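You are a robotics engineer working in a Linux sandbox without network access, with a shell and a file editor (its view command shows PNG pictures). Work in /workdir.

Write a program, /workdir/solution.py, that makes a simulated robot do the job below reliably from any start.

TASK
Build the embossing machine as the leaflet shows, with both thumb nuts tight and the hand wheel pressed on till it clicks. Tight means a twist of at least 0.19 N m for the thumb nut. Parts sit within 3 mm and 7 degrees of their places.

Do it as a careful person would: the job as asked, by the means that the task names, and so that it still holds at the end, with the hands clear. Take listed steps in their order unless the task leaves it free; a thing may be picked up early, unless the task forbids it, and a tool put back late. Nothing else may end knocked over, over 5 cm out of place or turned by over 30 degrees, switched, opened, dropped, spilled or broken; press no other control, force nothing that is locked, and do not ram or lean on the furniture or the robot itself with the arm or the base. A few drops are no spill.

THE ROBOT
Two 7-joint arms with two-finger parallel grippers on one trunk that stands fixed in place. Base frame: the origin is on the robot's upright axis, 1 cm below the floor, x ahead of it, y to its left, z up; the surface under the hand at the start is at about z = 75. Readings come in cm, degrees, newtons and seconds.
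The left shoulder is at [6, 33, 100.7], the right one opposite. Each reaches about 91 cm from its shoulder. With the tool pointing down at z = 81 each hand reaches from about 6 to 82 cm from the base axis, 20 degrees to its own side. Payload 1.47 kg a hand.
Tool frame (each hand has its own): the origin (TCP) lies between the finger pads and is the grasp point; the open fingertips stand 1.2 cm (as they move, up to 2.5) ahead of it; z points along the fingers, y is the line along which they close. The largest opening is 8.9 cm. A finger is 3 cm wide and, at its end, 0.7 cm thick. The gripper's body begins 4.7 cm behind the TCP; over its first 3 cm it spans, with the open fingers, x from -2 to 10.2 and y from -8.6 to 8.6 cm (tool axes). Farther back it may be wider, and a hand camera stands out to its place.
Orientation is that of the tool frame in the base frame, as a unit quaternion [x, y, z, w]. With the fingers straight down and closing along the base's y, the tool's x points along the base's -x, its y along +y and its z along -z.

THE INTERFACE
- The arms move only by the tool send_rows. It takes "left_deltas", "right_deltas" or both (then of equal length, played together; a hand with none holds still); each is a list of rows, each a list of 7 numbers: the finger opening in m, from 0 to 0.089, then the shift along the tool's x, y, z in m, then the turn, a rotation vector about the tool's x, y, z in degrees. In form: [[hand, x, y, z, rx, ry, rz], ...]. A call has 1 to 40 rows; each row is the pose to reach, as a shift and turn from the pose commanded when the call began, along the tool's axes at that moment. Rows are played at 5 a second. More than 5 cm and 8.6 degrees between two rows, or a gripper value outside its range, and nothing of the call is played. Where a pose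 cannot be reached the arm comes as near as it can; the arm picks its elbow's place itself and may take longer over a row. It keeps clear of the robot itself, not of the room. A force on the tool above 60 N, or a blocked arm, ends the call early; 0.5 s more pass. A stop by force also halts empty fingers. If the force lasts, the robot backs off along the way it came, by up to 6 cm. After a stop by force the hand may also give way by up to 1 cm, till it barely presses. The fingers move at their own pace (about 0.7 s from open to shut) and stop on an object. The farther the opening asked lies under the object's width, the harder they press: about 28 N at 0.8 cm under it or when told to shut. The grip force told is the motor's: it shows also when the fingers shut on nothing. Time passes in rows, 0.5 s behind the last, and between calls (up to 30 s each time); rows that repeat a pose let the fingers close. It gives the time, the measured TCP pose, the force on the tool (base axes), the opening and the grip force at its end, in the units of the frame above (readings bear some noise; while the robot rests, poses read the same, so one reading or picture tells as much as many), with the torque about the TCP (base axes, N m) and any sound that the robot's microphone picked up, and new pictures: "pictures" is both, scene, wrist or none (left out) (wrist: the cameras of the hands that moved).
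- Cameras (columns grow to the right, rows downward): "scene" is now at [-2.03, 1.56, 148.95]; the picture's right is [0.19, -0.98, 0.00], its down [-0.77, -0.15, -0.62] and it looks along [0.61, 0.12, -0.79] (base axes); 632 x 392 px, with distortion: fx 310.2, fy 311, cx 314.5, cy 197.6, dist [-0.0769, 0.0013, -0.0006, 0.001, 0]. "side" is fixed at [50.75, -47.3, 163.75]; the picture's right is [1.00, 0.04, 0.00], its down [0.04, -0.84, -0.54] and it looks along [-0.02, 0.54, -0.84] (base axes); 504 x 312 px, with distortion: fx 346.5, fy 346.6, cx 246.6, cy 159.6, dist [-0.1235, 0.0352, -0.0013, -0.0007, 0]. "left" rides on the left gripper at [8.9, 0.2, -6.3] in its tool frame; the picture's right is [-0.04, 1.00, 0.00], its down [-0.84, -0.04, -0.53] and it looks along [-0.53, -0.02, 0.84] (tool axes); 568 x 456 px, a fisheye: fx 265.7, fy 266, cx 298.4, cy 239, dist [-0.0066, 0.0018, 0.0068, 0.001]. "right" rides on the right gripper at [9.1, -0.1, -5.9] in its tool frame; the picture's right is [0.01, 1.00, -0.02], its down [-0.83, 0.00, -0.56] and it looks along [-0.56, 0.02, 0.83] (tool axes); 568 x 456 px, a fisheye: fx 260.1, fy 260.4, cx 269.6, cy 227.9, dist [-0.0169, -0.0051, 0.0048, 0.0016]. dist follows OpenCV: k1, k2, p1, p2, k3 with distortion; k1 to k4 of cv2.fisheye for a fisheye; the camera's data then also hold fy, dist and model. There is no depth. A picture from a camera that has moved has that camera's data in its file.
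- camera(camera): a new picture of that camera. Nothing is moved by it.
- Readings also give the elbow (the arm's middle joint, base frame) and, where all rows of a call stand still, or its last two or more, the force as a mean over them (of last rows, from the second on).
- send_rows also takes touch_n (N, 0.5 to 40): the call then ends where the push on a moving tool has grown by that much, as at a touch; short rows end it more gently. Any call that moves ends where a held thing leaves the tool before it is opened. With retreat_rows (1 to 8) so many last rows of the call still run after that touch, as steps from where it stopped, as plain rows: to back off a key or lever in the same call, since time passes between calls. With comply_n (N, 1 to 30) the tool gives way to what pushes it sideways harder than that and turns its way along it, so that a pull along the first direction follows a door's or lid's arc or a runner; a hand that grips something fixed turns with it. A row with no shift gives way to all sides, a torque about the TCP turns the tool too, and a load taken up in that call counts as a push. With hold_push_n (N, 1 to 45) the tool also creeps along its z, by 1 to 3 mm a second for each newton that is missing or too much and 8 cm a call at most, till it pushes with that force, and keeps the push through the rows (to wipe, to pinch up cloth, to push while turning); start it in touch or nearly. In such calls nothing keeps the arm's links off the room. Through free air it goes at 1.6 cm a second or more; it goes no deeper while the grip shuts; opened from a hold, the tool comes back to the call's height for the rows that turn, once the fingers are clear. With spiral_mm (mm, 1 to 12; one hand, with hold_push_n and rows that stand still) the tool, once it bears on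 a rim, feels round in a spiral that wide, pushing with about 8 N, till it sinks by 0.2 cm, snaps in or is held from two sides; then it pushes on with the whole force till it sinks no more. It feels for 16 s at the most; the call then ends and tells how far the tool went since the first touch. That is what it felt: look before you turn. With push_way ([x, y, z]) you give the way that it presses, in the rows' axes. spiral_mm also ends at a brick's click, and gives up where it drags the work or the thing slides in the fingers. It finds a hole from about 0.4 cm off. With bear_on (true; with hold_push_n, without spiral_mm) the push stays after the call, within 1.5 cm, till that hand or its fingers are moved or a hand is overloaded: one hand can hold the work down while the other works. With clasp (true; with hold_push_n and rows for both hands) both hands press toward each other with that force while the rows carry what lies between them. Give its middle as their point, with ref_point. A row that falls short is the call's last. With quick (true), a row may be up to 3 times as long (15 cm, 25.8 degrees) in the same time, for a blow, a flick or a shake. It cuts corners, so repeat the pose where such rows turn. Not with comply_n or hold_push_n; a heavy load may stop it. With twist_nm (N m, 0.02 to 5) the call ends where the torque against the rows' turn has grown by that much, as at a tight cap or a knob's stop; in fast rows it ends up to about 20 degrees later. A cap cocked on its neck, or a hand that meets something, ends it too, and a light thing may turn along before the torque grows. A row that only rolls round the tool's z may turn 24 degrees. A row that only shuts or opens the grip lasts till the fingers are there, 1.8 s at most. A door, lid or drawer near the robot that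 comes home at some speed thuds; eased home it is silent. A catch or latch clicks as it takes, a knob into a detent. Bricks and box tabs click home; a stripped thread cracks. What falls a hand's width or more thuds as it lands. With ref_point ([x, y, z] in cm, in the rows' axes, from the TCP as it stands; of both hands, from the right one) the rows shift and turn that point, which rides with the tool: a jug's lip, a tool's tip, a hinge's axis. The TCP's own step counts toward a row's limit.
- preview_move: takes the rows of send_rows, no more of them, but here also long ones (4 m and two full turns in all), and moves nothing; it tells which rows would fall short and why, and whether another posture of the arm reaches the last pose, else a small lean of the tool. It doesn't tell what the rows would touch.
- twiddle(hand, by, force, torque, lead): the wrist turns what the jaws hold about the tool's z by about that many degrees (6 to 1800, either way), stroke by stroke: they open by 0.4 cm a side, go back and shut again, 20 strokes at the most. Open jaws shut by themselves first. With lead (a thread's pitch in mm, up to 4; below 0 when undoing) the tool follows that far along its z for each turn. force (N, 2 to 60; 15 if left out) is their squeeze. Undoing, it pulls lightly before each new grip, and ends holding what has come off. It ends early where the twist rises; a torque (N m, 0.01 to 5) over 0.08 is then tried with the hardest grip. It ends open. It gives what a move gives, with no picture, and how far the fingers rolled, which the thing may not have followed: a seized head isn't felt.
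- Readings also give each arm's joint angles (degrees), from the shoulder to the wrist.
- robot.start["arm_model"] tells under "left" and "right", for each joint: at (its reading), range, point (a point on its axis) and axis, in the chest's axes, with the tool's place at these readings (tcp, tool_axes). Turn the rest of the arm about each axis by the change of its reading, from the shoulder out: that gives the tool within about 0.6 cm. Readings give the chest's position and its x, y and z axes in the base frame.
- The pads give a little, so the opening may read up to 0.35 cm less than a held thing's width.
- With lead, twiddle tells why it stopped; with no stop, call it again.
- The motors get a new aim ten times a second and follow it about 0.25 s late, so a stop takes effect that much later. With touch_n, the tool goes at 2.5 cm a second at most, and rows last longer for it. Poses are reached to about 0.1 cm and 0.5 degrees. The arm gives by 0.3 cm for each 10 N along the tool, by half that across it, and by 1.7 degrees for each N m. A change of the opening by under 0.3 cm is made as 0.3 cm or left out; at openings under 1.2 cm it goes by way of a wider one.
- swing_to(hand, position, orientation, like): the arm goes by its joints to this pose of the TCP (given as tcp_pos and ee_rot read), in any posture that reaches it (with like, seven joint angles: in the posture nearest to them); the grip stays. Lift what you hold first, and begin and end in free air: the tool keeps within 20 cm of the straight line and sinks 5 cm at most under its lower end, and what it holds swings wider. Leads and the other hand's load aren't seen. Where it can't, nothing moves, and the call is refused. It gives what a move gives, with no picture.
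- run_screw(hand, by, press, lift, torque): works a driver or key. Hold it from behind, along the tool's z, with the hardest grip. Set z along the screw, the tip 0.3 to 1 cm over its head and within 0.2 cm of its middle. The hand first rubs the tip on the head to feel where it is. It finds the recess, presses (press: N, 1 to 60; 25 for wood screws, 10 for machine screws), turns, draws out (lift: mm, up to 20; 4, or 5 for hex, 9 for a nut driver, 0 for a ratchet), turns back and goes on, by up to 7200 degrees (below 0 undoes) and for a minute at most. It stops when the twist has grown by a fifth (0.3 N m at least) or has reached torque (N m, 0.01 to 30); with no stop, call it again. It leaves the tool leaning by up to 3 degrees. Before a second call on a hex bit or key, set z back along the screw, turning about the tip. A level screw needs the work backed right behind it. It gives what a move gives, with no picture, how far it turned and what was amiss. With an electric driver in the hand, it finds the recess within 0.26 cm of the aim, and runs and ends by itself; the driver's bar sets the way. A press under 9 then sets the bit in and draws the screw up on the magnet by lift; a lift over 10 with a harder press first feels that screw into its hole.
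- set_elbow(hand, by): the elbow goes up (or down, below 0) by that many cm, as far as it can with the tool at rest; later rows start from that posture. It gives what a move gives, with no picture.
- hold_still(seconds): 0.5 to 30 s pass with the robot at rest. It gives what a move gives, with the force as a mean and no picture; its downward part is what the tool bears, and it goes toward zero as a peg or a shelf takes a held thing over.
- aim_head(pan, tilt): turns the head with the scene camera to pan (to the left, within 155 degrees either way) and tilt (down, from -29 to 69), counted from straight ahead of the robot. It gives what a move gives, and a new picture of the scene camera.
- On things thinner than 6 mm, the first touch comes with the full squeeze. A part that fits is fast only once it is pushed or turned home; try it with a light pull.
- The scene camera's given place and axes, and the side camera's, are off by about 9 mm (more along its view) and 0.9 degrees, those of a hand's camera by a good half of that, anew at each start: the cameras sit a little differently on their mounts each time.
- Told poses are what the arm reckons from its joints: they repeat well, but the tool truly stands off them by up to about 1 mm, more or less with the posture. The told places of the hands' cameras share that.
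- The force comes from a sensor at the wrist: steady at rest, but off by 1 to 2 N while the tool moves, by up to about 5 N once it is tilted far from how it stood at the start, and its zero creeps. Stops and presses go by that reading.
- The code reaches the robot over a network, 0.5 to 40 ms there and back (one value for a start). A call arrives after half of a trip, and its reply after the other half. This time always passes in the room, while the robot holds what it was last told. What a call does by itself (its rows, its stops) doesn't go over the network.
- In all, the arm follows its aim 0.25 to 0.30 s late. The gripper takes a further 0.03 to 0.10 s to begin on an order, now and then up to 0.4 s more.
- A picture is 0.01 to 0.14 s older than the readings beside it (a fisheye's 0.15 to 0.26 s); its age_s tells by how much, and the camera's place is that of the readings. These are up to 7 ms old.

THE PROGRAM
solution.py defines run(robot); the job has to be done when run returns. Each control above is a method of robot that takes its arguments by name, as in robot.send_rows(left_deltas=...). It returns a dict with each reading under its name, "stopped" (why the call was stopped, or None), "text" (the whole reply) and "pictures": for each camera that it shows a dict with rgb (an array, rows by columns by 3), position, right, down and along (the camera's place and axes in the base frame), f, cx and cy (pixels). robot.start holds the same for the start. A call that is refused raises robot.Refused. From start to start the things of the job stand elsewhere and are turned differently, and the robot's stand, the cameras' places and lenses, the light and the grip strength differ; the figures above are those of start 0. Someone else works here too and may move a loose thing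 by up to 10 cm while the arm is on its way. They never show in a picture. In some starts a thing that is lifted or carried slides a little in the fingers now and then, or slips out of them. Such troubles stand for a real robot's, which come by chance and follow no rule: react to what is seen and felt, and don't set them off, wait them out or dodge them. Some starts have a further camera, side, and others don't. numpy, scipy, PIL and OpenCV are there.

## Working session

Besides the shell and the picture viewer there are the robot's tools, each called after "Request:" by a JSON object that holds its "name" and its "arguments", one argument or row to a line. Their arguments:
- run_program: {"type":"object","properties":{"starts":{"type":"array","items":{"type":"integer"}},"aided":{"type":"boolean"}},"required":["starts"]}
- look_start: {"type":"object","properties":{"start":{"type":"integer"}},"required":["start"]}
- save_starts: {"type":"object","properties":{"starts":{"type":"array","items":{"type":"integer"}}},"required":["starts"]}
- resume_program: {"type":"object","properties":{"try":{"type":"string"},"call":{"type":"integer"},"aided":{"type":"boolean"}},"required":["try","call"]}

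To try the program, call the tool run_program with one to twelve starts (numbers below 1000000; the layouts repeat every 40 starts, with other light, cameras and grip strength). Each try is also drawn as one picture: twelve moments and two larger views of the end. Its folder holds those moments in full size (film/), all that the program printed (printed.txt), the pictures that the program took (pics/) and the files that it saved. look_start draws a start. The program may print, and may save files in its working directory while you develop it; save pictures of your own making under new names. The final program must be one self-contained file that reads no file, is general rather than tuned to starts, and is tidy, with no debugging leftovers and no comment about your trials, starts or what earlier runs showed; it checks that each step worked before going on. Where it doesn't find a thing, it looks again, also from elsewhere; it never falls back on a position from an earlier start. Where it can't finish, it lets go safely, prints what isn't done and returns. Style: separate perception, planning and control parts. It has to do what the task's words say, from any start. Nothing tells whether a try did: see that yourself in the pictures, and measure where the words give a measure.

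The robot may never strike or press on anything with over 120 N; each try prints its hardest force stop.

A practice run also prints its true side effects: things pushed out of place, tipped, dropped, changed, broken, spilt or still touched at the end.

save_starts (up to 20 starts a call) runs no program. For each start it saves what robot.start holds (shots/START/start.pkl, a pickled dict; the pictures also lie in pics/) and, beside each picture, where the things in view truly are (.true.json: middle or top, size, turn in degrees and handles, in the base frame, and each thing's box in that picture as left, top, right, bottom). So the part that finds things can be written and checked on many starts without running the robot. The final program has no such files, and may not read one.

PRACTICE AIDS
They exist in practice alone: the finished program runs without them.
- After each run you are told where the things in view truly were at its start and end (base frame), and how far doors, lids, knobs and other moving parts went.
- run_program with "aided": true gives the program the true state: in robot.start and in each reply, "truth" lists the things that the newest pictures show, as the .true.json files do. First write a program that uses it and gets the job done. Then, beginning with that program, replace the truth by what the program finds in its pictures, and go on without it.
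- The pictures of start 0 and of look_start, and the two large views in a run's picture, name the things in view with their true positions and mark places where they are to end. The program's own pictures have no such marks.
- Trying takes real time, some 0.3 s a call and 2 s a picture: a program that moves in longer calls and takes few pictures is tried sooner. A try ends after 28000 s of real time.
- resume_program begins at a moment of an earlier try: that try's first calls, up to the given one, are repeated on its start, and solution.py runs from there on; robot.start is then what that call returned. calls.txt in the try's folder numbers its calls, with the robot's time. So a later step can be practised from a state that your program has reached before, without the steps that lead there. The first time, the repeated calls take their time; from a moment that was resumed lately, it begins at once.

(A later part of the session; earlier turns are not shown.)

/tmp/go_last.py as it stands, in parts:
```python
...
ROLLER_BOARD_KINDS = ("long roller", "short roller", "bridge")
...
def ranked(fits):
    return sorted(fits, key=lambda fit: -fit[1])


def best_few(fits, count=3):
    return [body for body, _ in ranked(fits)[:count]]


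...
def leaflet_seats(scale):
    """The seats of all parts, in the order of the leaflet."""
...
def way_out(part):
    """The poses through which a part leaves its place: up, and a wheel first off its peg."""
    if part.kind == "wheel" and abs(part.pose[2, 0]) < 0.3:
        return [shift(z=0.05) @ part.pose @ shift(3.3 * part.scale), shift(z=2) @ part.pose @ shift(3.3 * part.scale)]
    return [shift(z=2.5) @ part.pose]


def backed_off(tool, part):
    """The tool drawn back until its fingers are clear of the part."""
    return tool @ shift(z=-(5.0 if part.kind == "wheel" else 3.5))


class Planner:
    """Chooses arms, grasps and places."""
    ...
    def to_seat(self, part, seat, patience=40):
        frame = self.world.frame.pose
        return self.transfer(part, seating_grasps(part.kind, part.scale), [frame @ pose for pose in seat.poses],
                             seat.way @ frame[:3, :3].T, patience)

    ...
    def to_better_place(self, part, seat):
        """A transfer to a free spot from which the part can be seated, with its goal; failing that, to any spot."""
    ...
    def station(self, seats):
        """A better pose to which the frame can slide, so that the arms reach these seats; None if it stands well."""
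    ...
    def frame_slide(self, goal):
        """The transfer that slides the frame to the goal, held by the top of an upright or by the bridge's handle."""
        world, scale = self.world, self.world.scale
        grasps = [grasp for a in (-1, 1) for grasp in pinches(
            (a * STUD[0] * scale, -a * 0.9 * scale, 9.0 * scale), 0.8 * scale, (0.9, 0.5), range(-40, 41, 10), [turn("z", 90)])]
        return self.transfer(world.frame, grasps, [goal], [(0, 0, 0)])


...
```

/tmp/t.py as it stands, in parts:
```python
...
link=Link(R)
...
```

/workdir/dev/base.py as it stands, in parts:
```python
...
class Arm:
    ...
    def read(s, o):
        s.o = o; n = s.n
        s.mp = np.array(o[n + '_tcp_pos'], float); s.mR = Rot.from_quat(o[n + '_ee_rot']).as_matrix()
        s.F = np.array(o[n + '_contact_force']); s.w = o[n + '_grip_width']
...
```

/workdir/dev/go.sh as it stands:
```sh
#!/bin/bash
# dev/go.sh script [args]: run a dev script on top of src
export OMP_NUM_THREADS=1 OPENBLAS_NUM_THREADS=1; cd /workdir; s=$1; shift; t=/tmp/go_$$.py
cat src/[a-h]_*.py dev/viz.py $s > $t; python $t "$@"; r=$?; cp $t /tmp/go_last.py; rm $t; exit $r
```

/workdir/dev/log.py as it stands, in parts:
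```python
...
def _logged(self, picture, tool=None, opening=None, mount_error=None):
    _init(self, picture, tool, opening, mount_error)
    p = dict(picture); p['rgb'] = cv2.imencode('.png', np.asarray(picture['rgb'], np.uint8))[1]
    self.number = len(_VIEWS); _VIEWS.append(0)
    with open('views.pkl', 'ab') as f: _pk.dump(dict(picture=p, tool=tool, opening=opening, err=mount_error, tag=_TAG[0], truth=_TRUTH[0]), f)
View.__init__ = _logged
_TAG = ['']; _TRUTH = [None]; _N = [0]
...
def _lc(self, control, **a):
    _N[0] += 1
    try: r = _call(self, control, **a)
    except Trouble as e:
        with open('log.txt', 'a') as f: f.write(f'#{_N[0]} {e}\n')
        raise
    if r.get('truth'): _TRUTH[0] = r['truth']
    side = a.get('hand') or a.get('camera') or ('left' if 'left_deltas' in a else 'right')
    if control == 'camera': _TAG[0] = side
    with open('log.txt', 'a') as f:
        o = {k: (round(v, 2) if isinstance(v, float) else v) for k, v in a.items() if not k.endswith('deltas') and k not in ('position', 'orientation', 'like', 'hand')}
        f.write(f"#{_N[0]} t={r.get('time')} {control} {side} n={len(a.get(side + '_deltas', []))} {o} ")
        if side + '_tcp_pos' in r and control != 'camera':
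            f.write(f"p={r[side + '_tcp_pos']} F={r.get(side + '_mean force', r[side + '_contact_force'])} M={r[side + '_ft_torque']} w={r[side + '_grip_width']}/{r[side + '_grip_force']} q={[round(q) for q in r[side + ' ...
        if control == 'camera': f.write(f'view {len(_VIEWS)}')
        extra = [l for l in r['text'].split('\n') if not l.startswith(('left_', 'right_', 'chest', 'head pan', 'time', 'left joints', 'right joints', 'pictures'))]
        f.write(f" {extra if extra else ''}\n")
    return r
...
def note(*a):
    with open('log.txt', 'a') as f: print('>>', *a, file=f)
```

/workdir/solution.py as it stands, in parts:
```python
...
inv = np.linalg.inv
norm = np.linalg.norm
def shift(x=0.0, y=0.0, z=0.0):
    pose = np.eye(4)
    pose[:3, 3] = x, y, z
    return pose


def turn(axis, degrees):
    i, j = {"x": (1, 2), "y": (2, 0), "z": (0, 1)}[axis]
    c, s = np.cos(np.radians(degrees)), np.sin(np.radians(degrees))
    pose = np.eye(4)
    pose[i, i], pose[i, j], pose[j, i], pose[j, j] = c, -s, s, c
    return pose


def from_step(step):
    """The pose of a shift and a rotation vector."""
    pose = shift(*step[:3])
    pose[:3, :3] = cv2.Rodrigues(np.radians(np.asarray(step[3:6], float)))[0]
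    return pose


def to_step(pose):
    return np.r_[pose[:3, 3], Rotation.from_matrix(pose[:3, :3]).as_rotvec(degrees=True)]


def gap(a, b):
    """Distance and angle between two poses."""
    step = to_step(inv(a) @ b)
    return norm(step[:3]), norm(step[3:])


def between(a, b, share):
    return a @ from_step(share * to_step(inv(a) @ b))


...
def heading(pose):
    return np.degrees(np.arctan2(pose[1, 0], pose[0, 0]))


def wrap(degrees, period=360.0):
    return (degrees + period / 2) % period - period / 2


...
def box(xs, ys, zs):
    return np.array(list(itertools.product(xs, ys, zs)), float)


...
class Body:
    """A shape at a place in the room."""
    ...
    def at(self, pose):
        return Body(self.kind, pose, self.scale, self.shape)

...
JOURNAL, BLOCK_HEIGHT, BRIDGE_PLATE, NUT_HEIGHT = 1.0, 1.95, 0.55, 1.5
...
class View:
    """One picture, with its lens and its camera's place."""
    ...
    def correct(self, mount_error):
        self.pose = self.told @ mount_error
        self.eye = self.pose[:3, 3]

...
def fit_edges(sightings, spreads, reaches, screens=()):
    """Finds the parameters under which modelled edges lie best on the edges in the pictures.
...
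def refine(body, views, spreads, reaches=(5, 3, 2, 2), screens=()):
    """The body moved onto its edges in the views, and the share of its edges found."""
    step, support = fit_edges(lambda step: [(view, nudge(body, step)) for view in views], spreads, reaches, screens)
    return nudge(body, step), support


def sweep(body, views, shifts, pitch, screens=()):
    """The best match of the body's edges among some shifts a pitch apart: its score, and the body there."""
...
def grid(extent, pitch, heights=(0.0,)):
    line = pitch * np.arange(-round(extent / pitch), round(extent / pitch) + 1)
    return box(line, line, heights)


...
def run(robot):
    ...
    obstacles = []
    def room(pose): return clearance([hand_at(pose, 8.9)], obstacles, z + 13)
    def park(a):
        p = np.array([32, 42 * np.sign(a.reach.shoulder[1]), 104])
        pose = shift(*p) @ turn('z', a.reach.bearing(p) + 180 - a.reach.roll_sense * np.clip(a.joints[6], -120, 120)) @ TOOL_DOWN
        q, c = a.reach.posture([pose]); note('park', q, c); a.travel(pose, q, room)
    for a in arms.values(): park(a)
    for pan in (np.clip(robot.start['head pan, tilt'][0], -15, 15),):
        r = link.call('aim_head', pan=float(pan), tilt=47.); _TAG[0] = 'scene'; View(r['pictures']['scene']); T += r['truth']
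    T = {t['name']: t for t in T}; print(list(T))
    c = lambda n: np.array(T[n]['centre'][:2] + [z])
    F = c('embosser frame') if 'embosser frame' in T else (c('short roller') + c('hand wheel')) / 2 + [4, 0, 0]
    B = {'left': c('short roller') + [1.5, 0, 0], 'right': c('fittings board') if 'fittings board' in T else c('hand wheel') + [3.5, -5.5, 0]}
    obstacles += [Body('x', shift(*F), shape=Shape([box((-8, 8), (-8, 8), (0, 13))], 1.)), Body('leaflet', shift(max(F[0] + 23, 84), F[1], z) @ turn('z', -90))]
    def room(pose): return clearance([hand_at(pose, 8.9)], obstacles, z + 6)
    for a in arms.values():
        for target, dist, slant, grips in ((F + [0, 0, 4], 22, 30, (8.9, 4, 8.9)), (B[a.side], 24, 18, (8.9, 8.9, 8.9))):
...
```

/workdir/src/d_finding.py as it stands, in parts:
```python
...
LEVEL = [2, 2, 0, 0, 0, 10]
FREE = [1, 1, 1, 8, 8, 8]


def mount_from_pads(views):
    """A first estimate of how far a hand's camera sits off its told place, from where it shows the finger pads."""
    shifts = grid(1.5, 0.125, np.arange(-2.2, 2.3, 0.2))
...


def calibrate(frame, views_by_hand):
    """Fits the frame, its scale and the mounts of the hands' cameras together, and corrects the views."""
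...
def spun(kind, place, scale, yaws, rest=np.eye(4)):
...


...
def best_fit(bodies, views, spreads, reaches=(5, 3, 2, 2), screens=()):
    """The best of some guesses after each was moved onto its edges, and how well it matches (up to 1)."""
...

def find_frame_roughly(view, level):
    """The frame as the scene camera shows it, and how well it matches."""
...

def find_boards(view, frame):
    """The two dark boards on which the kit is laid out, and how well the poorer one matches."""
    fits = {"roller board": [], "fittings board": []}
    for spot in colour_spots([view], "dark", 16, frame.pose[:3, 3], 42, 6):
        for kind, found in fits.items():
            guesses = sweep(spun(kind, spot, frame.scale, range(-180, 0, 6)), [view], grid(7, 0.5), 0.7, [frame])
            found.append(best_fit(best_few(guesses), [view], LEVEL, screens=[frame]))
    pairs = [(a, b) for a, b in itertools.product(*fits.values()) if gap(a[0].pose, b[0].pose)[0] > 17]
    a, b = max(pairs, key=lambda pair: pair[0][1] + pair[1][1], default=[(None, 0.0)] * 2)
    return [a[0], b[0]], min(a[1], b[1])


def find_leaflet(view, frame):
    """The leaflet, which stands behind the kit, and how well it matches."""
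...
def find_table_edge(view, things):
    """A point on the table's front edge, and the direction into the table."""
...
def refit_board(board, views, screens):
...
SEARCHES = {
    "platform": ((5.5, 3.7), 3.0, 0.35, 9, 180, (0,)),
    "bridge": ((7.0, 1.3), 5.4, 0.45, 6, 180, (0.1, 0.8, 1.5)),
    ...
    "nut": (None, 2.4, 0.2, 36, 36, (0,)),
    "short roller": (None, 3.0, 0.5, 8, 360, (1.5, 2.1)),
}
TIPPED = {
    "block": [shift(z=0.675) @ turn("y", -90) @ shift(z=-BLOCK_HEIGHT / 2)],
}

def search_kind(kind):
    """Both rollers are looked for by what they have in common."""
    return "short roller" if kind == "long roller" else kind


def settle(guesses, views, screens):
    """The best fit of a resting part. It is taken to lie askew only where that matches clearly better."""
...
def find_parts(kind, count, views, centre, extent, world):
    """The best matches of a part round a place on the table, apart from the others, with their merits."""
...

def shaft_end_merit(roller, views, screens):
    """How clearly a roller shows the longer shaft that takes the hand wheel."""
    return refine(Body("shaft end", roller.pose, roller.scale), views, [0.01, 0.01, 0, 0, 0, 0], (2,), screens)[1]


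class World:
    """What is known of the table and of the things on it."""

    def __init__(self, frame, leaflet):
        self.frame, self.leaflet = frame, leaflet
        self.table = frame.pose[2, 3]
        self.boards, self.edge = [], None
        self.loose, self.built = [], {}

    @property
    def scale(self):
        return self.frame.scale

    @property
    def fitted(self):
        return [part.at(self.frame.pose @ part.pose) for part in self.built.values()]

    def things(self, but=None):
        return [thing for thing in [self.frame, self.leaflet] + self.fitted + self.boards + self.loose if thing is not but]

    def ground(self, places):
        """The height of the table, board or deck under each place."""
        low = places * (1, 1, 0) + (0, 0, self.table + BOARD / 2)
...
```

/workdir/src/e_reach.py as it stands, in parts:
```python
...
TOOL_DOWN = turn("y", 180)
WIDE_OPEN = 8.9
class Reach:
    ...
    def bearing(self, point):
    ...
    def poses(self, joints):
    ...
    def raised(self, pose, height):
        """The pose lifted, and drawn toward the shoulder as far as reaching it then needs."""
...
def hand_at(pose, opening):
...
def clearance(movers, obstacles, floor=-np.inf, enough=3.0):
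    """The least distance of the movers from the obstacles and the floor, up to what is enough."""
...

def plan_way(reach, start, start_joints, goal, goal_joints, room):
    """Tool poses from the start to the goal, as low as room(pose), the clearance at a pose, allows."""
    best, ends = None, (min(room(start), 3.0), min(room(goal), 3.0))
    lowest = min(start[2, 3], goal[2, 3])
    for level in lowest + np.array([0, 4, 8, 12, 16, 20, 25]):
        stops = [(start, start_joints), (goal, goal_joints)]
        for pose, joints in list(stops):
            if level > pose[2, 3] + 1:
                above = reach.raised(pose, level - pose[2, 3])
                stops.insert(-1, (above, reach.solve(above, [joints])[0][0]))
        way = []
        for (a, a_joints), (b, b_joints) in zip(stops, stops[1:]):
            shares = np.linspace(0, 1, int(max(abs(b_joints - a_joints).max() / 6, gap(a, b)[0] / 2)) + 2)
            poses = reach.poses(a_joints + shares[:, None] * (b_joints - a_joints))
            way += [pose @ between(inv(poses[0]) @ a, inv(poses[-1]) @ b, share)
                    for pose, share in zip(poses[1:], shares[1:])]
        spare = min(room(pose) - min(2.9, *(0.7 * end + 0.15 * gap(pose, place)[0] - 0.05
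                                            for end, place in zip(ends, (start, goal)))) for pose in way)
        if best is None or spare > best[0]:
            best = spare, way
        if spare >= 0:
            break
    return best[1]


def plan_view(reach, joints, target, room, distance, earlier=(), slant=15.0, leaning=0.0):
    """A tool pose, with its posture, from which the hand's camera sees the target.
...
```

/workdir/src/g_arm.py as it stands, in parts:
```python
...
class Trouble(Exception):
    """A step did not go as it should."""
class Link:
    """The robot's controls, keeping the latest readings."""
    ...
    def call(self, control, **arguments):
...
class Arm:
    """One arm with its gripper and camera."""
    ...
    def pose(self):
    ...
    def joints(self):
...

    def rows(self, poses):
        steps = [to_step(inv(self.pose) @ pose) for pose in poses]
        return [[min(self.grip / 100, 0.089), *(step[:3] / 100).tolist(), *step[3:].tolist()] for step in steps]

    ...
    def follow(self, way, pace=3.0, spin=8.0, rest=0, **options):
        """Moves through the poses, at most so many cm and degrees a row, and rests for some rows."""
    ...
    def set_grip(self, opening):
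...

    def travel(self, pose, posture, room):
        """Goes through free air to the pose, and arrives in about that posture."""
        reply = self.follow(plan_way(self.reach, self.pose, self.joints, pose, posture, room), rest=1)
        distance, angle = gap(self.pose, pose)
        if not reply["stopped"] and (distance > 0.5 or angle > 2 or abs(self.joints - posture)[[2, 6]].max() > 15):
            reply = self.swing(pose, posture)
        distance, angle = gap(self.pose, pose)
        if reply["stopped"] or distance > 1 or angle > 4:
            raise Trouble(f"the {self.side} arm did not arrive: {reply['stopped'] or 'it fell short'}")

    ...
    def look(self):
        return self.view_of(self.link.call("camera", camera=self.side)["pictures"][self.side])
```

```bash
cd /workdir && python - <<'E'
p='src/e_reach.py'; s=open(p).read()
s=s.replace('''def plan_way(reach, start, start_joints, goal, goal_joints, room):
    """Tool poses from the start to the goal, as low as room(pose), the clearance at a pose, allows."""
    best, ends = None, (min(room(start), 3.0), min(room(goal), 3.0))
    lowest = min(start[2, 3], goal[2, 3])
''','''def plan_way(reach, start, start_joints, goal, goal_joints, room, lowest):
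    """Tool poses from the start to the goal, as near the lowest level as room(pose), the clearance at a pose, allows."""
    best, ends = None, (min(room(start), 3.0), min(room(goal), 3.0))
    lowest = max(lowest, min(start[2, 3], goal[2, 3]))
''')
s=s.replace("*(0.7 * end + 0.15 * gap","*(min(end, 0.7 * end) + 0.15 * gap")
open(p,'w').write(s)
p='src/g_arm.py'; s=open(p).read()
s=s.replace('''    def travel(self, pose, posture, room):''','''    def travel(self, pose, posture, room, lowest):''')
s=s.replace("pose, posture, room), rest=1)","pose, posture, room, lowest), rest=2)")
s=s.replace('''    def rows(self, poses):''','''    @property
    def held(self):
        """The load, which is kept in the tool's axes, at its place in the room."""
        return self.load.at(self.pose @ self.load.pose)

    def rows(self, poses):''')
open(p,'w').write(s)
p='src/d_finding.py'; s=open(p).read()
s=s.replace('''    "block": [shift(z=0.675) @ turn("y", -90) @ shift(z=-BLOCK_HEIGHT / 2)],
''','''    "block": [shift(z=height) @ over @ shift(z=-BLOCK_HEIGHT / 2) for height, over in
              ((0.675, turn("y", -90)), (0.675, turn("y", 90)), (0.72, turn("y", 25.6) @ turn("x", 90)))],
''')
s=s.replace('''def shaft_end_merit(''','''def refit_part(part, views, screens):
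    """A part that was seen before, fitted anew near its place, and how well it matches."""
    pitch = 0.15 if part.radius < 3 else 0.25
    return settle([part] + best_few(sweep([part], views, grid(5 * pitch, pitch), 1.3 * pitch, screens)), views, screens)


def refit_frame(world, views, screens):
    """The frame fitted anew, also where it has been moved, and the share of its edges found."""
    frame, support = refine(world.frame, views, [1, 1, 0.02, 0, 0, 5], (8, 5, 3, 2, 2), screens + world.things(but=world.frame))
    if support > FRAME_SEEN:
        return frame, support
    guesses = spun("frame", world.frame.pose[:3, 3], world.scale, heading(world.frame.pose) + np.arange(-60, 61, 4))
    fits = [refine(guess, views, LEVEL, (12, 8, 5, 3, 2, 2), screens + [part.at(guess.pose @ part.pose) for part in world.built.values()])
            for guess in best_few(sweep(guesses, views, grid(12, 0.4), 0.5), 5)]
    return ranked(fits + [(frame, support)])[0]


def refit_load(load, views, screens):
    """A held part, in the tool's axes, as the views show it. It can slide along the pads and swivel between them."""
    def sightings(step):
        return [(view, load.at(view.tool @ pivot @ from_step(step) @ inv(pivot) @ load.pose)) for view in views]

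    pivot = shift(z=1.5)
    step, support = fit_edges(sightings, [0.1, 0.02, 0.15, 0.3, 4, 0.3], (9, 6, 4, 3, 2, 2), screens)
    return load.at(pivot @ from_step(step) @ inv(pivot) @ load.pose), support


def shaft_end_merit(''')
s=s.replace('''FREE = [1, 1, 1, 8, 8, 8]
''','''FREE = [1, 1, 1, 8, 8, 8]
FRAME_SEEN, PART_SEEN = 0.4, 0.33
''')
s=s.replace('''def find_boards(view, frame):''','''def align_scene(view, frame):
    """Shifts the scene camera so that it shows the frame where the hands' cameras found it."""
    shown = best_fit(best_few(sweep([frame], [view], grid(4, 0.4), 0.5)), [view], [2, 2, 0, 0, 0, 1])[0]
    view.correct(inv(view.told) @ shift(*(frame.middle - shown.middle)) @ view.pose)


def find_boards(view, frame):''')
open(p,'w').write(s)
E
cat > src/h_bench.py <<'E'
# =====================================================================================================
# Control: moving about the table and looking at it
# =====================================================================================================

TOLD_TABLE = 74.5
KIT = {"bridge": 1, "short roller": 2, "platform": 2, "wheel": 1, "block": 4, "nut": 2}


class Bench:
    """Both arms at the table, with what is known of it. One arm works while the other waits aside."""

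    def __init__(self, robot):
        self.link = Link(robot)
        self.arms = {side: Arm(self.link, side) for side in ("left", "right")}
        self.world, self.parked = None, set()

    def other(self, arm):
        return self.arms["left" if arm.side == "right" else "right"]

    def nearest_arm(self, point):
        return min(self.arms.values(), key=lambda arm: norm(point - arm.reach.shoulder))

    def room(self, arm, headroom=0.0):
        """The clearance of the hand and its load, as a function of its pose."""
        other, opening = self.other(arm), max(arm.grip, arm.opening)
        things = [hand_at(other.pose, other.opening)] + (self.world.things() if self.world else [])
        floor = headroom + (self.world.table if self.world else TOLD_TABLE)
        loads = [arm.load] if arm.load else []
        return lambda pose: clearance([hand_at(pose, opening)] + [load.at(pose @ load.pose) for load in loads], things, floor)

    def travel(self, arm, poses, headroom=0.0):
        """Goes to the first of the poses, in a posture from which the others can be reached."""
        posture, strain = arm.reach.posture(poses)
        if not np.isfinite(strain):
            posture, strain = arm.reach.posture(poses[:1])
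        if not np.isfinite(strain):
            raise Trouble(f"the {arm.side} arm does not reach")
        arm.travel(poses[0], posture, self.room(arm, headroom), (self.world.table if self.world else TOLD_TABLE) + 10)

    def park(self, arm):
        if arm not in self.parked:
            place = np.array([32, 42 * np.sign(arm.reach.shoulder[1]), 104])
            yaw = arm.reach.bearing(place) + 180 - arm.reach.roll_sense * np.clip(arm.joints[6], -120, 120)
            self.travel(arm, [shift(*place) @ turn("z", yaw) @ TOOL_DOWN], 0 if self.world else 13)
            self.parked.add(arm)

    def go(self, arm, poses, headroom=0.0):
        self.park(self.other(arm))
        self.parked.discard(arm)
        self.travel(arm, poses, headroom)

    def views_of(self, arm, target, distances, slant, headroom=4.0, earlier=()):
        """Pictures of the target from different sides, one for each distance."""
        views = []
        for distance in distances:
            plan = plan_view(arm.reach, arm.joints, target, self.room(arm, headroom), distance,
                             [view.eye for view in list(earlier) + views], slant)
            if plan:
                self.go(arm, plan[:1], headroom)
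                views.append(arm.look())
        if not views:
            raise Trouble(f"the {arm.side} hand finds no place to look from")
        return views

    def scene_view(self, pan, tilt_down):
        return View(self.link.call("aim_head", pan=float(pan), tilt=float(tilt_down))["pictures"]["scene"])

    def survey(self):
        """Finds the frame, the leaflet, the boards and the parts."""
        for arm in self.arms.values():
            self.park(arm)
        for pan in (0, 25, -25):
            scene = self.scene_view(pan, 47)
            frame, merit = find_frame_roughly(scene, TOLD_TABLE)
            if merit > FRAME_SEEN:
                break
        else:
            raise Trouble("the frame is not to be seen")
        world = self.world = World(frame, find_leaflet(scene, frame)[0])
        self.calibrate_hands()
        for pan in np.degrees(np.arctan2(*world.frame.pose[1::-1, 3])) + np.array([0, 12, -12]):
            scene = self.scene_view(pan, 47)
            align_scene(scene, world.frame)
            boards, merit = find_boards(scene, world.frame)
            if merit > 0.25:
                break
        else:
            raise Trouble("the boards with the parts are not to be seen")
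        world.leaflet = find_leaflet(scene, world.frame)[0]
        world.boards, world.edge = boards, find_table_edge(scene, boards + [world.frame])
        for n, board in reversed(list(enumerate(boards))):
            views = self.views_of(self.nearest_arm(board.middle), board.pose[:3, 3], (24, 24, 24), 18, 6.0)
            world.boards[n] = refit_board(board, views, [world.frame])
            for kind in KIT:
                if (kind in ROLLER_BOARD_KINDS) == (board.kind == "roller board"):
                    self.register(kind, views, board.pose[:3, 3], 9 if kind == "short roller" else 20)

    def calibrate_hands(self):
        """Looks at the frame with both hands, which tells its place, the kit's scale and the cameras' mounts."""
        world, views_by_hand = self.world, []
        for arm in self.arms.values():
            views = []
            for distance, arm.grip in ((26, WIDE_OPEN), (18, 4.0), (22, WIDE_OPEN)):
                placed = bool(views or views_by_hand)
                views += self.views_of(arm, world.frame.pose[:3, 3] + (0, 0, 4), [distance], 30, 6 if placed else 12, views)
                if not placed:
                    world.frame = self.frame_in(views)
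            mount_error = mount_from_pads(views)
            for view in views:
                view.correct(mount_error)
            views_by_hand.append(views)
        frame, support = calibrate(self.frame_in(views_by_hand[0]), views_by_hand)
        if support < 0.55:
            raise Trouble("the frame could not be measured")
        world.frame, world.table = frame, frame.pose[2, 3]
        for arm, views in zip(self.arms.values(), views_by_hand):
            arm.mount_error = views[0].mount_error

    def frame_in(self, views):
        guesses = spun("frame", self.world.frame.pose[:3, 3], 1.0, range(-180, 0, 5))
        return best_few(sweep(guesses, views, grid(12, 0.5, (-1.5, -0.5, 0.5)), 0.7))[0]

    def missing(self, kind):
        kind = search_kind(kind)
        return KIT[kind] - sum(search_kind(part.kind) == kind for part in self.world.loose + self.world.fitted)

    def register(self, kind, views, centre, extent):
        """Takes note of the missing parts of a kind that the views show round the centre."""
        world, count = self.world, self.missing(kind)
        found = [body for body, merit in find_parts(search_kind(kind), count, views, centre, extent, world)[:count]
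                 if merit > PART_SEEN]
        if kind.endswith("roller") and found and not any(part.kind == "long roller" for part in world.things()):
            longest, merit = ranked((roller, shaft_end_merit(roller, views, world.things())) for roller in found)[0]
            if merit > 0.2 or len(found) == count:
                found[found.index(longest)] = Body("long roller", longest.pose, longest.scale)
        world.loose += found

    def search(self, kind, places):
        """Looks for a part round the places, then round the boards and the frame, until one is known."""
        world = self.world
        boards = world.boards if kind in ROLLER_BOARD_KINDS else world.boards[::-1]
        places = list(places) + [thing.pose[:3, 3] for thing in (boards[0], world.frame, boards[1])]
        places += [place + offset for place in places[:2] for offset in box((-9, 9), (-11, 11), (0,))]
        for place in places:
            if any(part.kind == kind for part in world.loose):
                return
            place = np.r_[place[:2], world.table]
            arm = self.nearest_arm(place)
            arm.grip = WIDE_OPEN
            self.register(kind, self.views_of(arm, place, (22, 22, 22), 25, 6.0), place, 15)
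        if not any(part.kind == kind for part in world.loose):
            raise Trouble(f"no {kind} is to be seen")


E
cat > src/i_job.py <<'E'
# =====================================================================================================
# Control: the steps of the job
# =====================================================================================================

TOUCH = 4.0


class Builder:
    """Fetches the parts and fits them."""

    def __init__(self, bench):
        self.bench, self.world = bench, bench.world
        self.planner = Planner(self.world, {side: arm.reach for side, arm in bench.arms.items()})
        self.seats = leaflet_seats(self.world.scale)
        self.last_seen = []

    # ----- taking and letting go

    def sight(self, part, views):
        """The part as the views show it. One that is no longer there is looked for later."""
        world = self.world
        if part is world.frame:
            world.frame, support = refit_frame(world, views, [])
            if support < FRAME_SEEN or gap(part.pose, world.frame.pose)[0] > 1:
                raise Trouble("the frame has been moved")
            return world.frame
        world.loose.remove(part)
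        seen, merit = refit_part(part, views, world.things())
        latest = best_fit([seen], views[-1:], LEVEL, (2,), world.things())[1]
        note('sight', part.kind, round(merit, 2), round(latest, 2), to_step(inv(part.pose) @ seen.pose), off_truth(seen))
        if merit < 0.8 * PART_SEEN or latest < 0.3 * PART_SEEN:
            self.last_seen = [part.middle]
            raise Trouble(f"the {part.kind} is not where it was")
        world.loose.append(seen)
        return seen

    def close_on(self, arm, part, plan, views):
        """Brings the open fingers round the part and shuts them. Returns the part as last seen."""
        tool = part.pose @ plan.grasp.hold
        arm.grip = plan.opening
        self.bench.go(arm, [backed_off(tool, part), tool])
        part = self.sight(part, views + [arm.look()])
        tool = part.pose @ plan.grasp.hold
        arm.follow([backed_off(tool, part), tool @ shift(z=-0.3)], pace=0.4, touch_n=TOUCH, rest=2)
        if not arm.link.reply["stopped"]:
            arm.move(tool, pace=0.15, touch_n=TOUCH, rest=2)
        if gap(arm.pose, tool)[0] > 0.3:
            arm.move(backed_off(arm.pose, part), pace=1.0)
            raise Trouble(f"the fingers met something on their way to the {part.kind}")
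        arm.set_grip(plan.grasp.width - 0.9)
        if not -0.5 < arm.opening - plan.grasp.width < 0.3:
            self.let_go(arm, part, plan.opening)
            raise Trouble(f"the fingers missed the {part.kind}")
        return part

    def pick(self, arm, part, plan, views):
        part = self.close_on(arm, part, plan, views)
        self.world.loose.remove(part)
        self.last_seen = [part.middle]
        arm.load, arm.load_width = part.at(inv(plan.grasp.hold)), arm.opening
        arm.follow([pose @ inv(part.pose) @ arm.pose for pose in way_out(part)], pace=0.5, rest=1)
        self.check_hold(arm)

    def check_hold(self, arm):
        if arm.opening < arm.load_width - 0.4:
            kind, arm.load = arm.load.kind, None
            self.last_seen = [arm.pose[:3, 3]] + self.last_seen
            raise Trouble(f"the {kind} slipped out of the fingers")

    def let_go(self, arm, part, opening=None):
        arm.set_grip(opening or arm.opening + 0.8)
        arm.load = None
        arm.move(backed_off(arm.pose, part), pace=0.7, rest=1)

    # ----- the frame

    def station_frame(self, seats):
        goal = self.planner.station(seats)
        plan = goal is not None and self.planner.frame_slide(goal)
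        if plan:
            arm = self.bench.arms[plan.side]
            frame = self.close_on(arm, self.world.frame, plan, [])
            hold = inv(frame.pose) @ arm.pose
            arm.follow([between(frame.pose, goal, share) @ hold for share in np.linspace(0.1, 1, 10)], pace=0.6, spin=2.0, rest=2)
            self.world.frame = frame.at(shift(*(arm.pose @ inv(hold))[:2, 3], frame.pose[2, 3]) @ turn("z", heading(arm.pose @ inv(hold))))
            self.let_go(arm, frame, plan.opening)
            self.sight(self.world.frame, self.bench.views_of(arm, self.world.frame.middle, [20], 30))

    # ----- fitting

    def measure(self, arm):
        """Measures the frame and the held part in a new picture."""
        self.check_hold(arm)
        world, view = self.world, arm.look()
        frame, support = refit_frame(world, [view], [arm.held])
        note('frame', round(support, 2), to_step(inv(world.frame.pose) @ frame.pose), off_truth(frame))
        if support > 0.7 * FRAME_SEEN:
            world.frame = frame
        load, support = refit_load(arm.load, [view], world.things())
        note('load', round(support, 2), to_step(inv(arm.load.pose) @ load.pose), off_truth(load.at(arm.pose @ load.pose)))
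        if support > 0.25:
            arm.load = load

    def tool_for(self, arm, place, offset=(0, 0, 0)):
        """The tool's pose that brings its load to a place in the frame."""
        return self.world.frame.pose @ shift(*offset) @ place @ inv(arm.load.pose)

    def line_up(self, arm, seat, place):
        """Carries the part to the start of its way in."""
        hover = self.tool_for(arm, place, seat.way[0])
        self.bench.go(arm, [arm.reach.raised(hover, 2.5), hover, self.tool_for(arm, place)])
        for _ in range(4):
            self.measure(arm)
            hover = self.tool_for(arm, place, seat.way[0])
            distance, angle = gap(arm.pose, hover)
            arm.move(hover, pace=1.0, rest=2)
            if distance < 0.15 and angle < 1.5:
                return

    def shortfall(self, arm, place):
        """Where the held part is against its place, in the frame's axes."""
        return (inv(self.world.frame.pose) @ arm.held.pose)[:3, 3] - place[:3, 3]

    def lower(self, arm, seat, place, leeway=0.3):
        """Lowers the part until it bears; where it catches on the way, tries again a little aside."""
        if len(seat.way) > 1:
            arm.follow([self.tool_for(arm, place, offset) for offset in seat.way[1:]], pace=0.3, touch_n=TOUCH, rest=1)
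        for x, y in ((0, 0), (0.1, 0), (-0.1, 0), (0, 0.12), (0, -0.12), (0.2, 0), (-0.2, 0)):
            height = self.shortfall(arm, place)[2] + 0.3 * bool(x or y)
            if x or y:
                arm.follow([shift(z=0.3) @ arm.pose, self.tool_for(arm, place, (x, y, height))], pace=0.3, rest=2)
            arm.move(self.tool_for(arm, place, (x, y, -0.4)), pace=0.2, touch_n=TOUCH, rest=1)
            note('lower', (x, y), self.shortfall(arm, place))
            if self.shortfall(arm, place)[2] < leeway:
                return
        raise Trouble(f"the {seat.name} does not go in")

    def fetch(self, seat):
        """Takes a part for the seat in a grasp in which it can go in. Returns the arm, and the part's place."""
        bench, planner = self.bench, self.planner
        for _ in range(4):
            bench.search(seat.kind, self.last_seen)
            plans = [(part, planner.to_seat(part, seat, 5)) for part in self.world.loose if part.kind == seat.kind]
            part, plan = min(plans, key=lambda pair: pair[1].cost if pair[1] else np.inf)
            arm = bench.arms[plan.side] if plan else bench.nearest_arm(part.middle)
            arm.grip = WIDE_OPEN
            views = bench.views_of(arm, part.middle, [14 + part.radius] * 2, 25)
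            part = self.sight(part, views)
            plan = planner.to_seat(part, seat)
            if plan:
                self.pick(bench.arms[plan.side], part, plan, views)
                return bench.arms[plan.side], seat.poses[plan.goal]
            move = planner.to_better_place(part, seat)
            if not move:
                break
            arm = bench.arms[move[0].side]
            self.pick(arm, part, move[0], views)
            self.put_down(arm, move[1])
        raise Trouble(f"there is no way to take the {seat.name} to its place")

    def put_down(self, arm, goal):
        tool = goal @ inv(arm.load.pose)
        self.bench.go(arm, [shift(z=2.0) @ tool, tool])
        self.check_hold(arm)
        load, support = refit_load(arm.load, [arm.look()], [])
        arm.load = load if support > 0.25 else arm.load
        tool = goal @ inv(arm.load.pose)
        arm.follow([shift(z=1.0) @ tool, shift(z=-0.8) @ tool], pace=0.15, touch_n=TOUCH)
        part = arm.load.at(goal)
        self.world.loose.append(part)
        self.let_go(arm, part)

    def fit(self, seat):
        arm, place = self.fetch(seat)
        self.line_up(arm, seat, place)
        checkpoint(self, seat.name + ' hover', arm.side, place)
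        if seat.kind in ("nut", "wheel"):
            raise SystemExit
        self.lower(arm, seat, place)
        part = arm.held
        self.let_go(arm, part)
        self.world.built[seat.name] = part.at(place)
        views = [arm.look()]
        self.world.frame, support = refit_frame(self.world, views, [])
        part = self.world.fitted[-1]
        seen, merit = best_fit([part], views, [.2, .2, .2, 3, 3, 3], screens=[self.world.frame] + self.world.fitted[:-1])
        note('check', round(support, 2), round(merit, 2), to_step(inv(part.pose) @ seen.pose), off_truth(part))


def run(robot):
    bench = Bench(robot)
    bench.survey()
    builder = Builder(bench)
    checkpoint(builder, 'surveyed')
    builder.station_frame(builder.seats)
    for seat in builder.seats:
        for _ in range(2):
            try:
                checkpoint(builder, seat.name)
                builder.fit(seat)
                break
            except SystemExit:
                return
            except Trouble as trouble:
                print(f"{seat.name}: {trouble}")
                if any(arm.load for arm in bench.arms.values()):
                    return
E
python - <<'E'
p='/workdir/dev/log.py'; s=open(p).read()
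s=s.replace("tag=_TAG[0], truth=_TRUTH[0]), f)","tag=_TAG[0], truth=_TRUTH[0], state=_state()), f)")
s=s.replace("if r.get('truth'): _TRUTH[0] = r['truth']","if 'truth' in r and r.get('pictures'): _TRUTH[0] = r['truth']")
s+='''
_B = [None]; _binit = Bench.__init__
def _bi(self, robot): _binit(self, robot); _B[0] = self
Bench.__init__ = _bi
def _state():
    B = _B[0]; b = lambda x: x and (x.kind, x.pose, x.scale)
    if not B or not B.world: return None
    w = B.world
    return dict(frame=b(w.frame), leaflet=b(w.leaflet), boards=[b(x) for x in w.boards], loose=[b(x) for x in w.loose], built={k: b(x) for k, x in w.built.items()}, edge=w.edge, table=w.table,
                arms={s: dict(mount_error=a.mount_error, grip=a.grip, load=b(a.load), load_width=getattr(a, 'load_width', 0)) for s, a in B.arms.items()}, parked=[a.side for a in B.parked], model=B.link.robot.start['arm_model'])
def checkpoint(builder, name, *extra):
    note('=====', name, 'call', _N[0], 'cpu', round(_time.process_time()))
    with open(f'state_{_N[0]}.pkl', 'wb') as f: _pk.dump(dict(_state(), extra=extra, name=name), f)
_NM = {'platform': 'feed platform', 'bridge': 'top bridge', 'wheel': 'hand wheel', 'nut': 'thumb nut', 'block': 'bearing block', 'frame': 'embosser frame'}
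def off_truth(b):
    T = [t for t in _TRUTH[0] or [] if t['name'] == _NM.get(b.kind, b.kind)]
    if not T: return ''
    t = min(T, key=lambda t: norm(b.middle - t['centre']))
    return f"true-est {(np.array(t['centre']) - b.middle) @ _B[0].world.frame.pose[:3, :3]} yaw {wrap(t['yaw'] - heading(b.pose), 90):.1f} tilt {t['tilt']}"
'''
open(p,'w').write(s)
E
sed -i 's/\[a-h\]/[a-j]/' dev/go.sh
cat > dev/build.sh <<'E'
#!/bin/bash
cd /workdir; cat src/[a-j]_*.py dev/log.py "$@" > solution.py; python -m pyflakes solution.py 2>/dev/null; python -c "import solution"
E
chmod +x dev/build.sh; dev/build.sh; python -m pyflakes --version
```

```text
python3.13: No module named pyflakes
```

Request:
{"name": "run_program", "arguments": {
  "starts": [2,17],
  "aided": true
}}

```text
start 2: the program ran to its end; ended at 607 s after 269 calls; force stops 0; side effects: emb nut0 is still touched; picture: runs/012_start2/film.png
truly, at the start (base frame, cm): long roller middle [54.4, 11.5, 77.1], turned 165.0 degrees; short roller middle [61.0, 10.5, 77.1], turned 165.0 degrees; top bridge middle [68.3, 1.4, 76.6], turned 74.0 degrees; bearing block middle [49.3, -32.6, 76.0], turned -147.0 degrees; bearing block middle [42.5, -33.0, 76.0], turned -79.0 degrees; bearing block middle [52.1, -50.3, 76.0], turned -118.0 degrees; bearing block middle [47.6, -51.1, 76.0], turned -87.0 degrees; feed platform middle [57.3, -37.4, 77.0], turned -90.0 degrees; feed platform middle [58.7, -49.3, 77.0], turned 82.0 degrees; thumb nut middle [53.0, -45.8, 75.7], turned 130.0 degrees; thumb nut middle [44.9, -48.6, 75.7], turned -13.0 degrees; hand wheel middle [48.1, -37.2, 78.3], turned 86.0 degrees; embosser frame middle [56.6, -12.8, 80.3], turned -122.0 degrees; fittings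 board middle [51.2, -43.0, 77.0], turned -94.0 degrees; roller board middle [61.8, 10.0, 75.5], turned -105.0 degrees; embosser leaflet middle [85.8, -16.0, 87.6], turned -109.0 degrees
truly, at the end (base frame, cm): long roller middle [56.2, -13.5, 79.0], turned 148.0 degrees; short roller middle [56.5, -12.8, 82.0], turned 148.0 degrees; top bridge middle [56.4, -13.1, 85.8], turned -121.0 degrees; bearing block middle [59.1, -8.7, 80.5], turned 58.0 degrees; bearing block middle [53.8, -17.4, 83.5], turned -120.0 degrees; bearing block middle [59.1, -8.7, 83.5], turned 58.0 degrees; bearing block middle [53.7, -17.5, 80.5], turned -122.0 degrees; feed platform middle [57.3, -37.4, 77.0], turned -90.0 degrees; feed platform middle [58.7, -49.3, 77.0], turned 82.0 degrees; thumb nut middle [57.8, -7.6, 87.9], turned 42.0 degrees; thumb nut middle [44.8, -48.6, 75.7], turned -17.0 degrees; hand wheel middle [48.1, -37.2, 78.3], turned 86.0 degrees; embosser frame middle [56.4, -13.1, 80.3], turned -122.0 degrees; roller board middle [61.8, 10.0, 75.5], turned -105.0 degrees; embosser leaflet middle [85.8, -16.0, 87.6], turned -109.0 degrees; fittings board middle [51.2, -43.0, 77.0], turned -94.0 degrees
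lower bearing block at the wheel end: the block is not where it was

start 17: the program ran to its end; ended at 1071 s after 408 calls; force stops 0; side effects: emb nut1 is still touched; picture: runs/012_start17/film.png
truly, at the start (base frame, cm): long roller middle [67.2, 17.3, 77.7], turned 161.0 degrees; short roller middle [74.1, 15.8, 77.7], turned 161.0 degrees; top bridge middle [81.2, 7.5, 77.5], turned -123.0 degrees; bearing block middle [57.8, -23.1, 76.5], turned 54.0 degrees; bearing block middle [56.9, -29.8, 76.5], turned 136.0 degrees; bearing block middle [52.1, -33.9, 76.5], turned 93.0 degrees; bearing block middle [50.4, -38.3, 76.5], turned 41.0 degrees; feed platform middle [70.1, -34.6, 77.6], turned -148.0 degrees; feed platform middle [68.3, -45.8, 77.6], turned 107.0 degrees; thumb nut middle [56.0, -37.4, 76.3], turned 97.0 degrees; thumb nut middle [57.8, -43.7, 76.3], turned -11.0 degrees; hand wheel middle [62.3, -29.2, 79.0], turned 64.0 degrees; fittings board middle [63.0, -36.2, 77.6], turned -116.0 degrees
truly, at the end (base frame, cm): long roller middle [60.8, -8.6, 79.8], turned 151.0 degrees; short roller middle [61.1, -7.9, 82.9], turned 151.0 degrees; top bridge middle [81.2, 7.5, 77.5], turned -123.0 degrees; bearing block middle [58.4, -12.9, 81.3], turned -120.0 degrees; bearing block middle [58.3, -13.0, 84.5], turned -120.0 degrees; bearing block middle [63.7, -3.3, 84.5], turned 61.0 degrees; bearing block middle [63.7, -3.3, 81.3], turned 61.0 degrees; feed platform middle [70.1, -34.6, 77.6], turned -148.0 degrees; feed platform middle [68.3, -45.8, 77.6], turned 107.0 degrees; thumb nut middle [56.0, -37.4, 76.3], turned 97.0 degrees; thumb nut middle [62.2, -2.3, 89.2], turned -65.0 degrees; hand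 wheel middle [62.2, -29.2, 79.0], turned 64.0 degrees; embosser frame middle [61.0, -8.2, 81.2], turned -119.0 degrees; roller board middle [74.9, 15.2, 76.0], turned -109.0 degrees; fittings board middle [63.0, -36.2, 77.6], turned -116.0 degrees; embosser leaflet middle [96.7, -18.9, 88.1], turned -112.0 degrees
top bridge: no bridge is to be seen
top bridge: no bridge is to be seen
```

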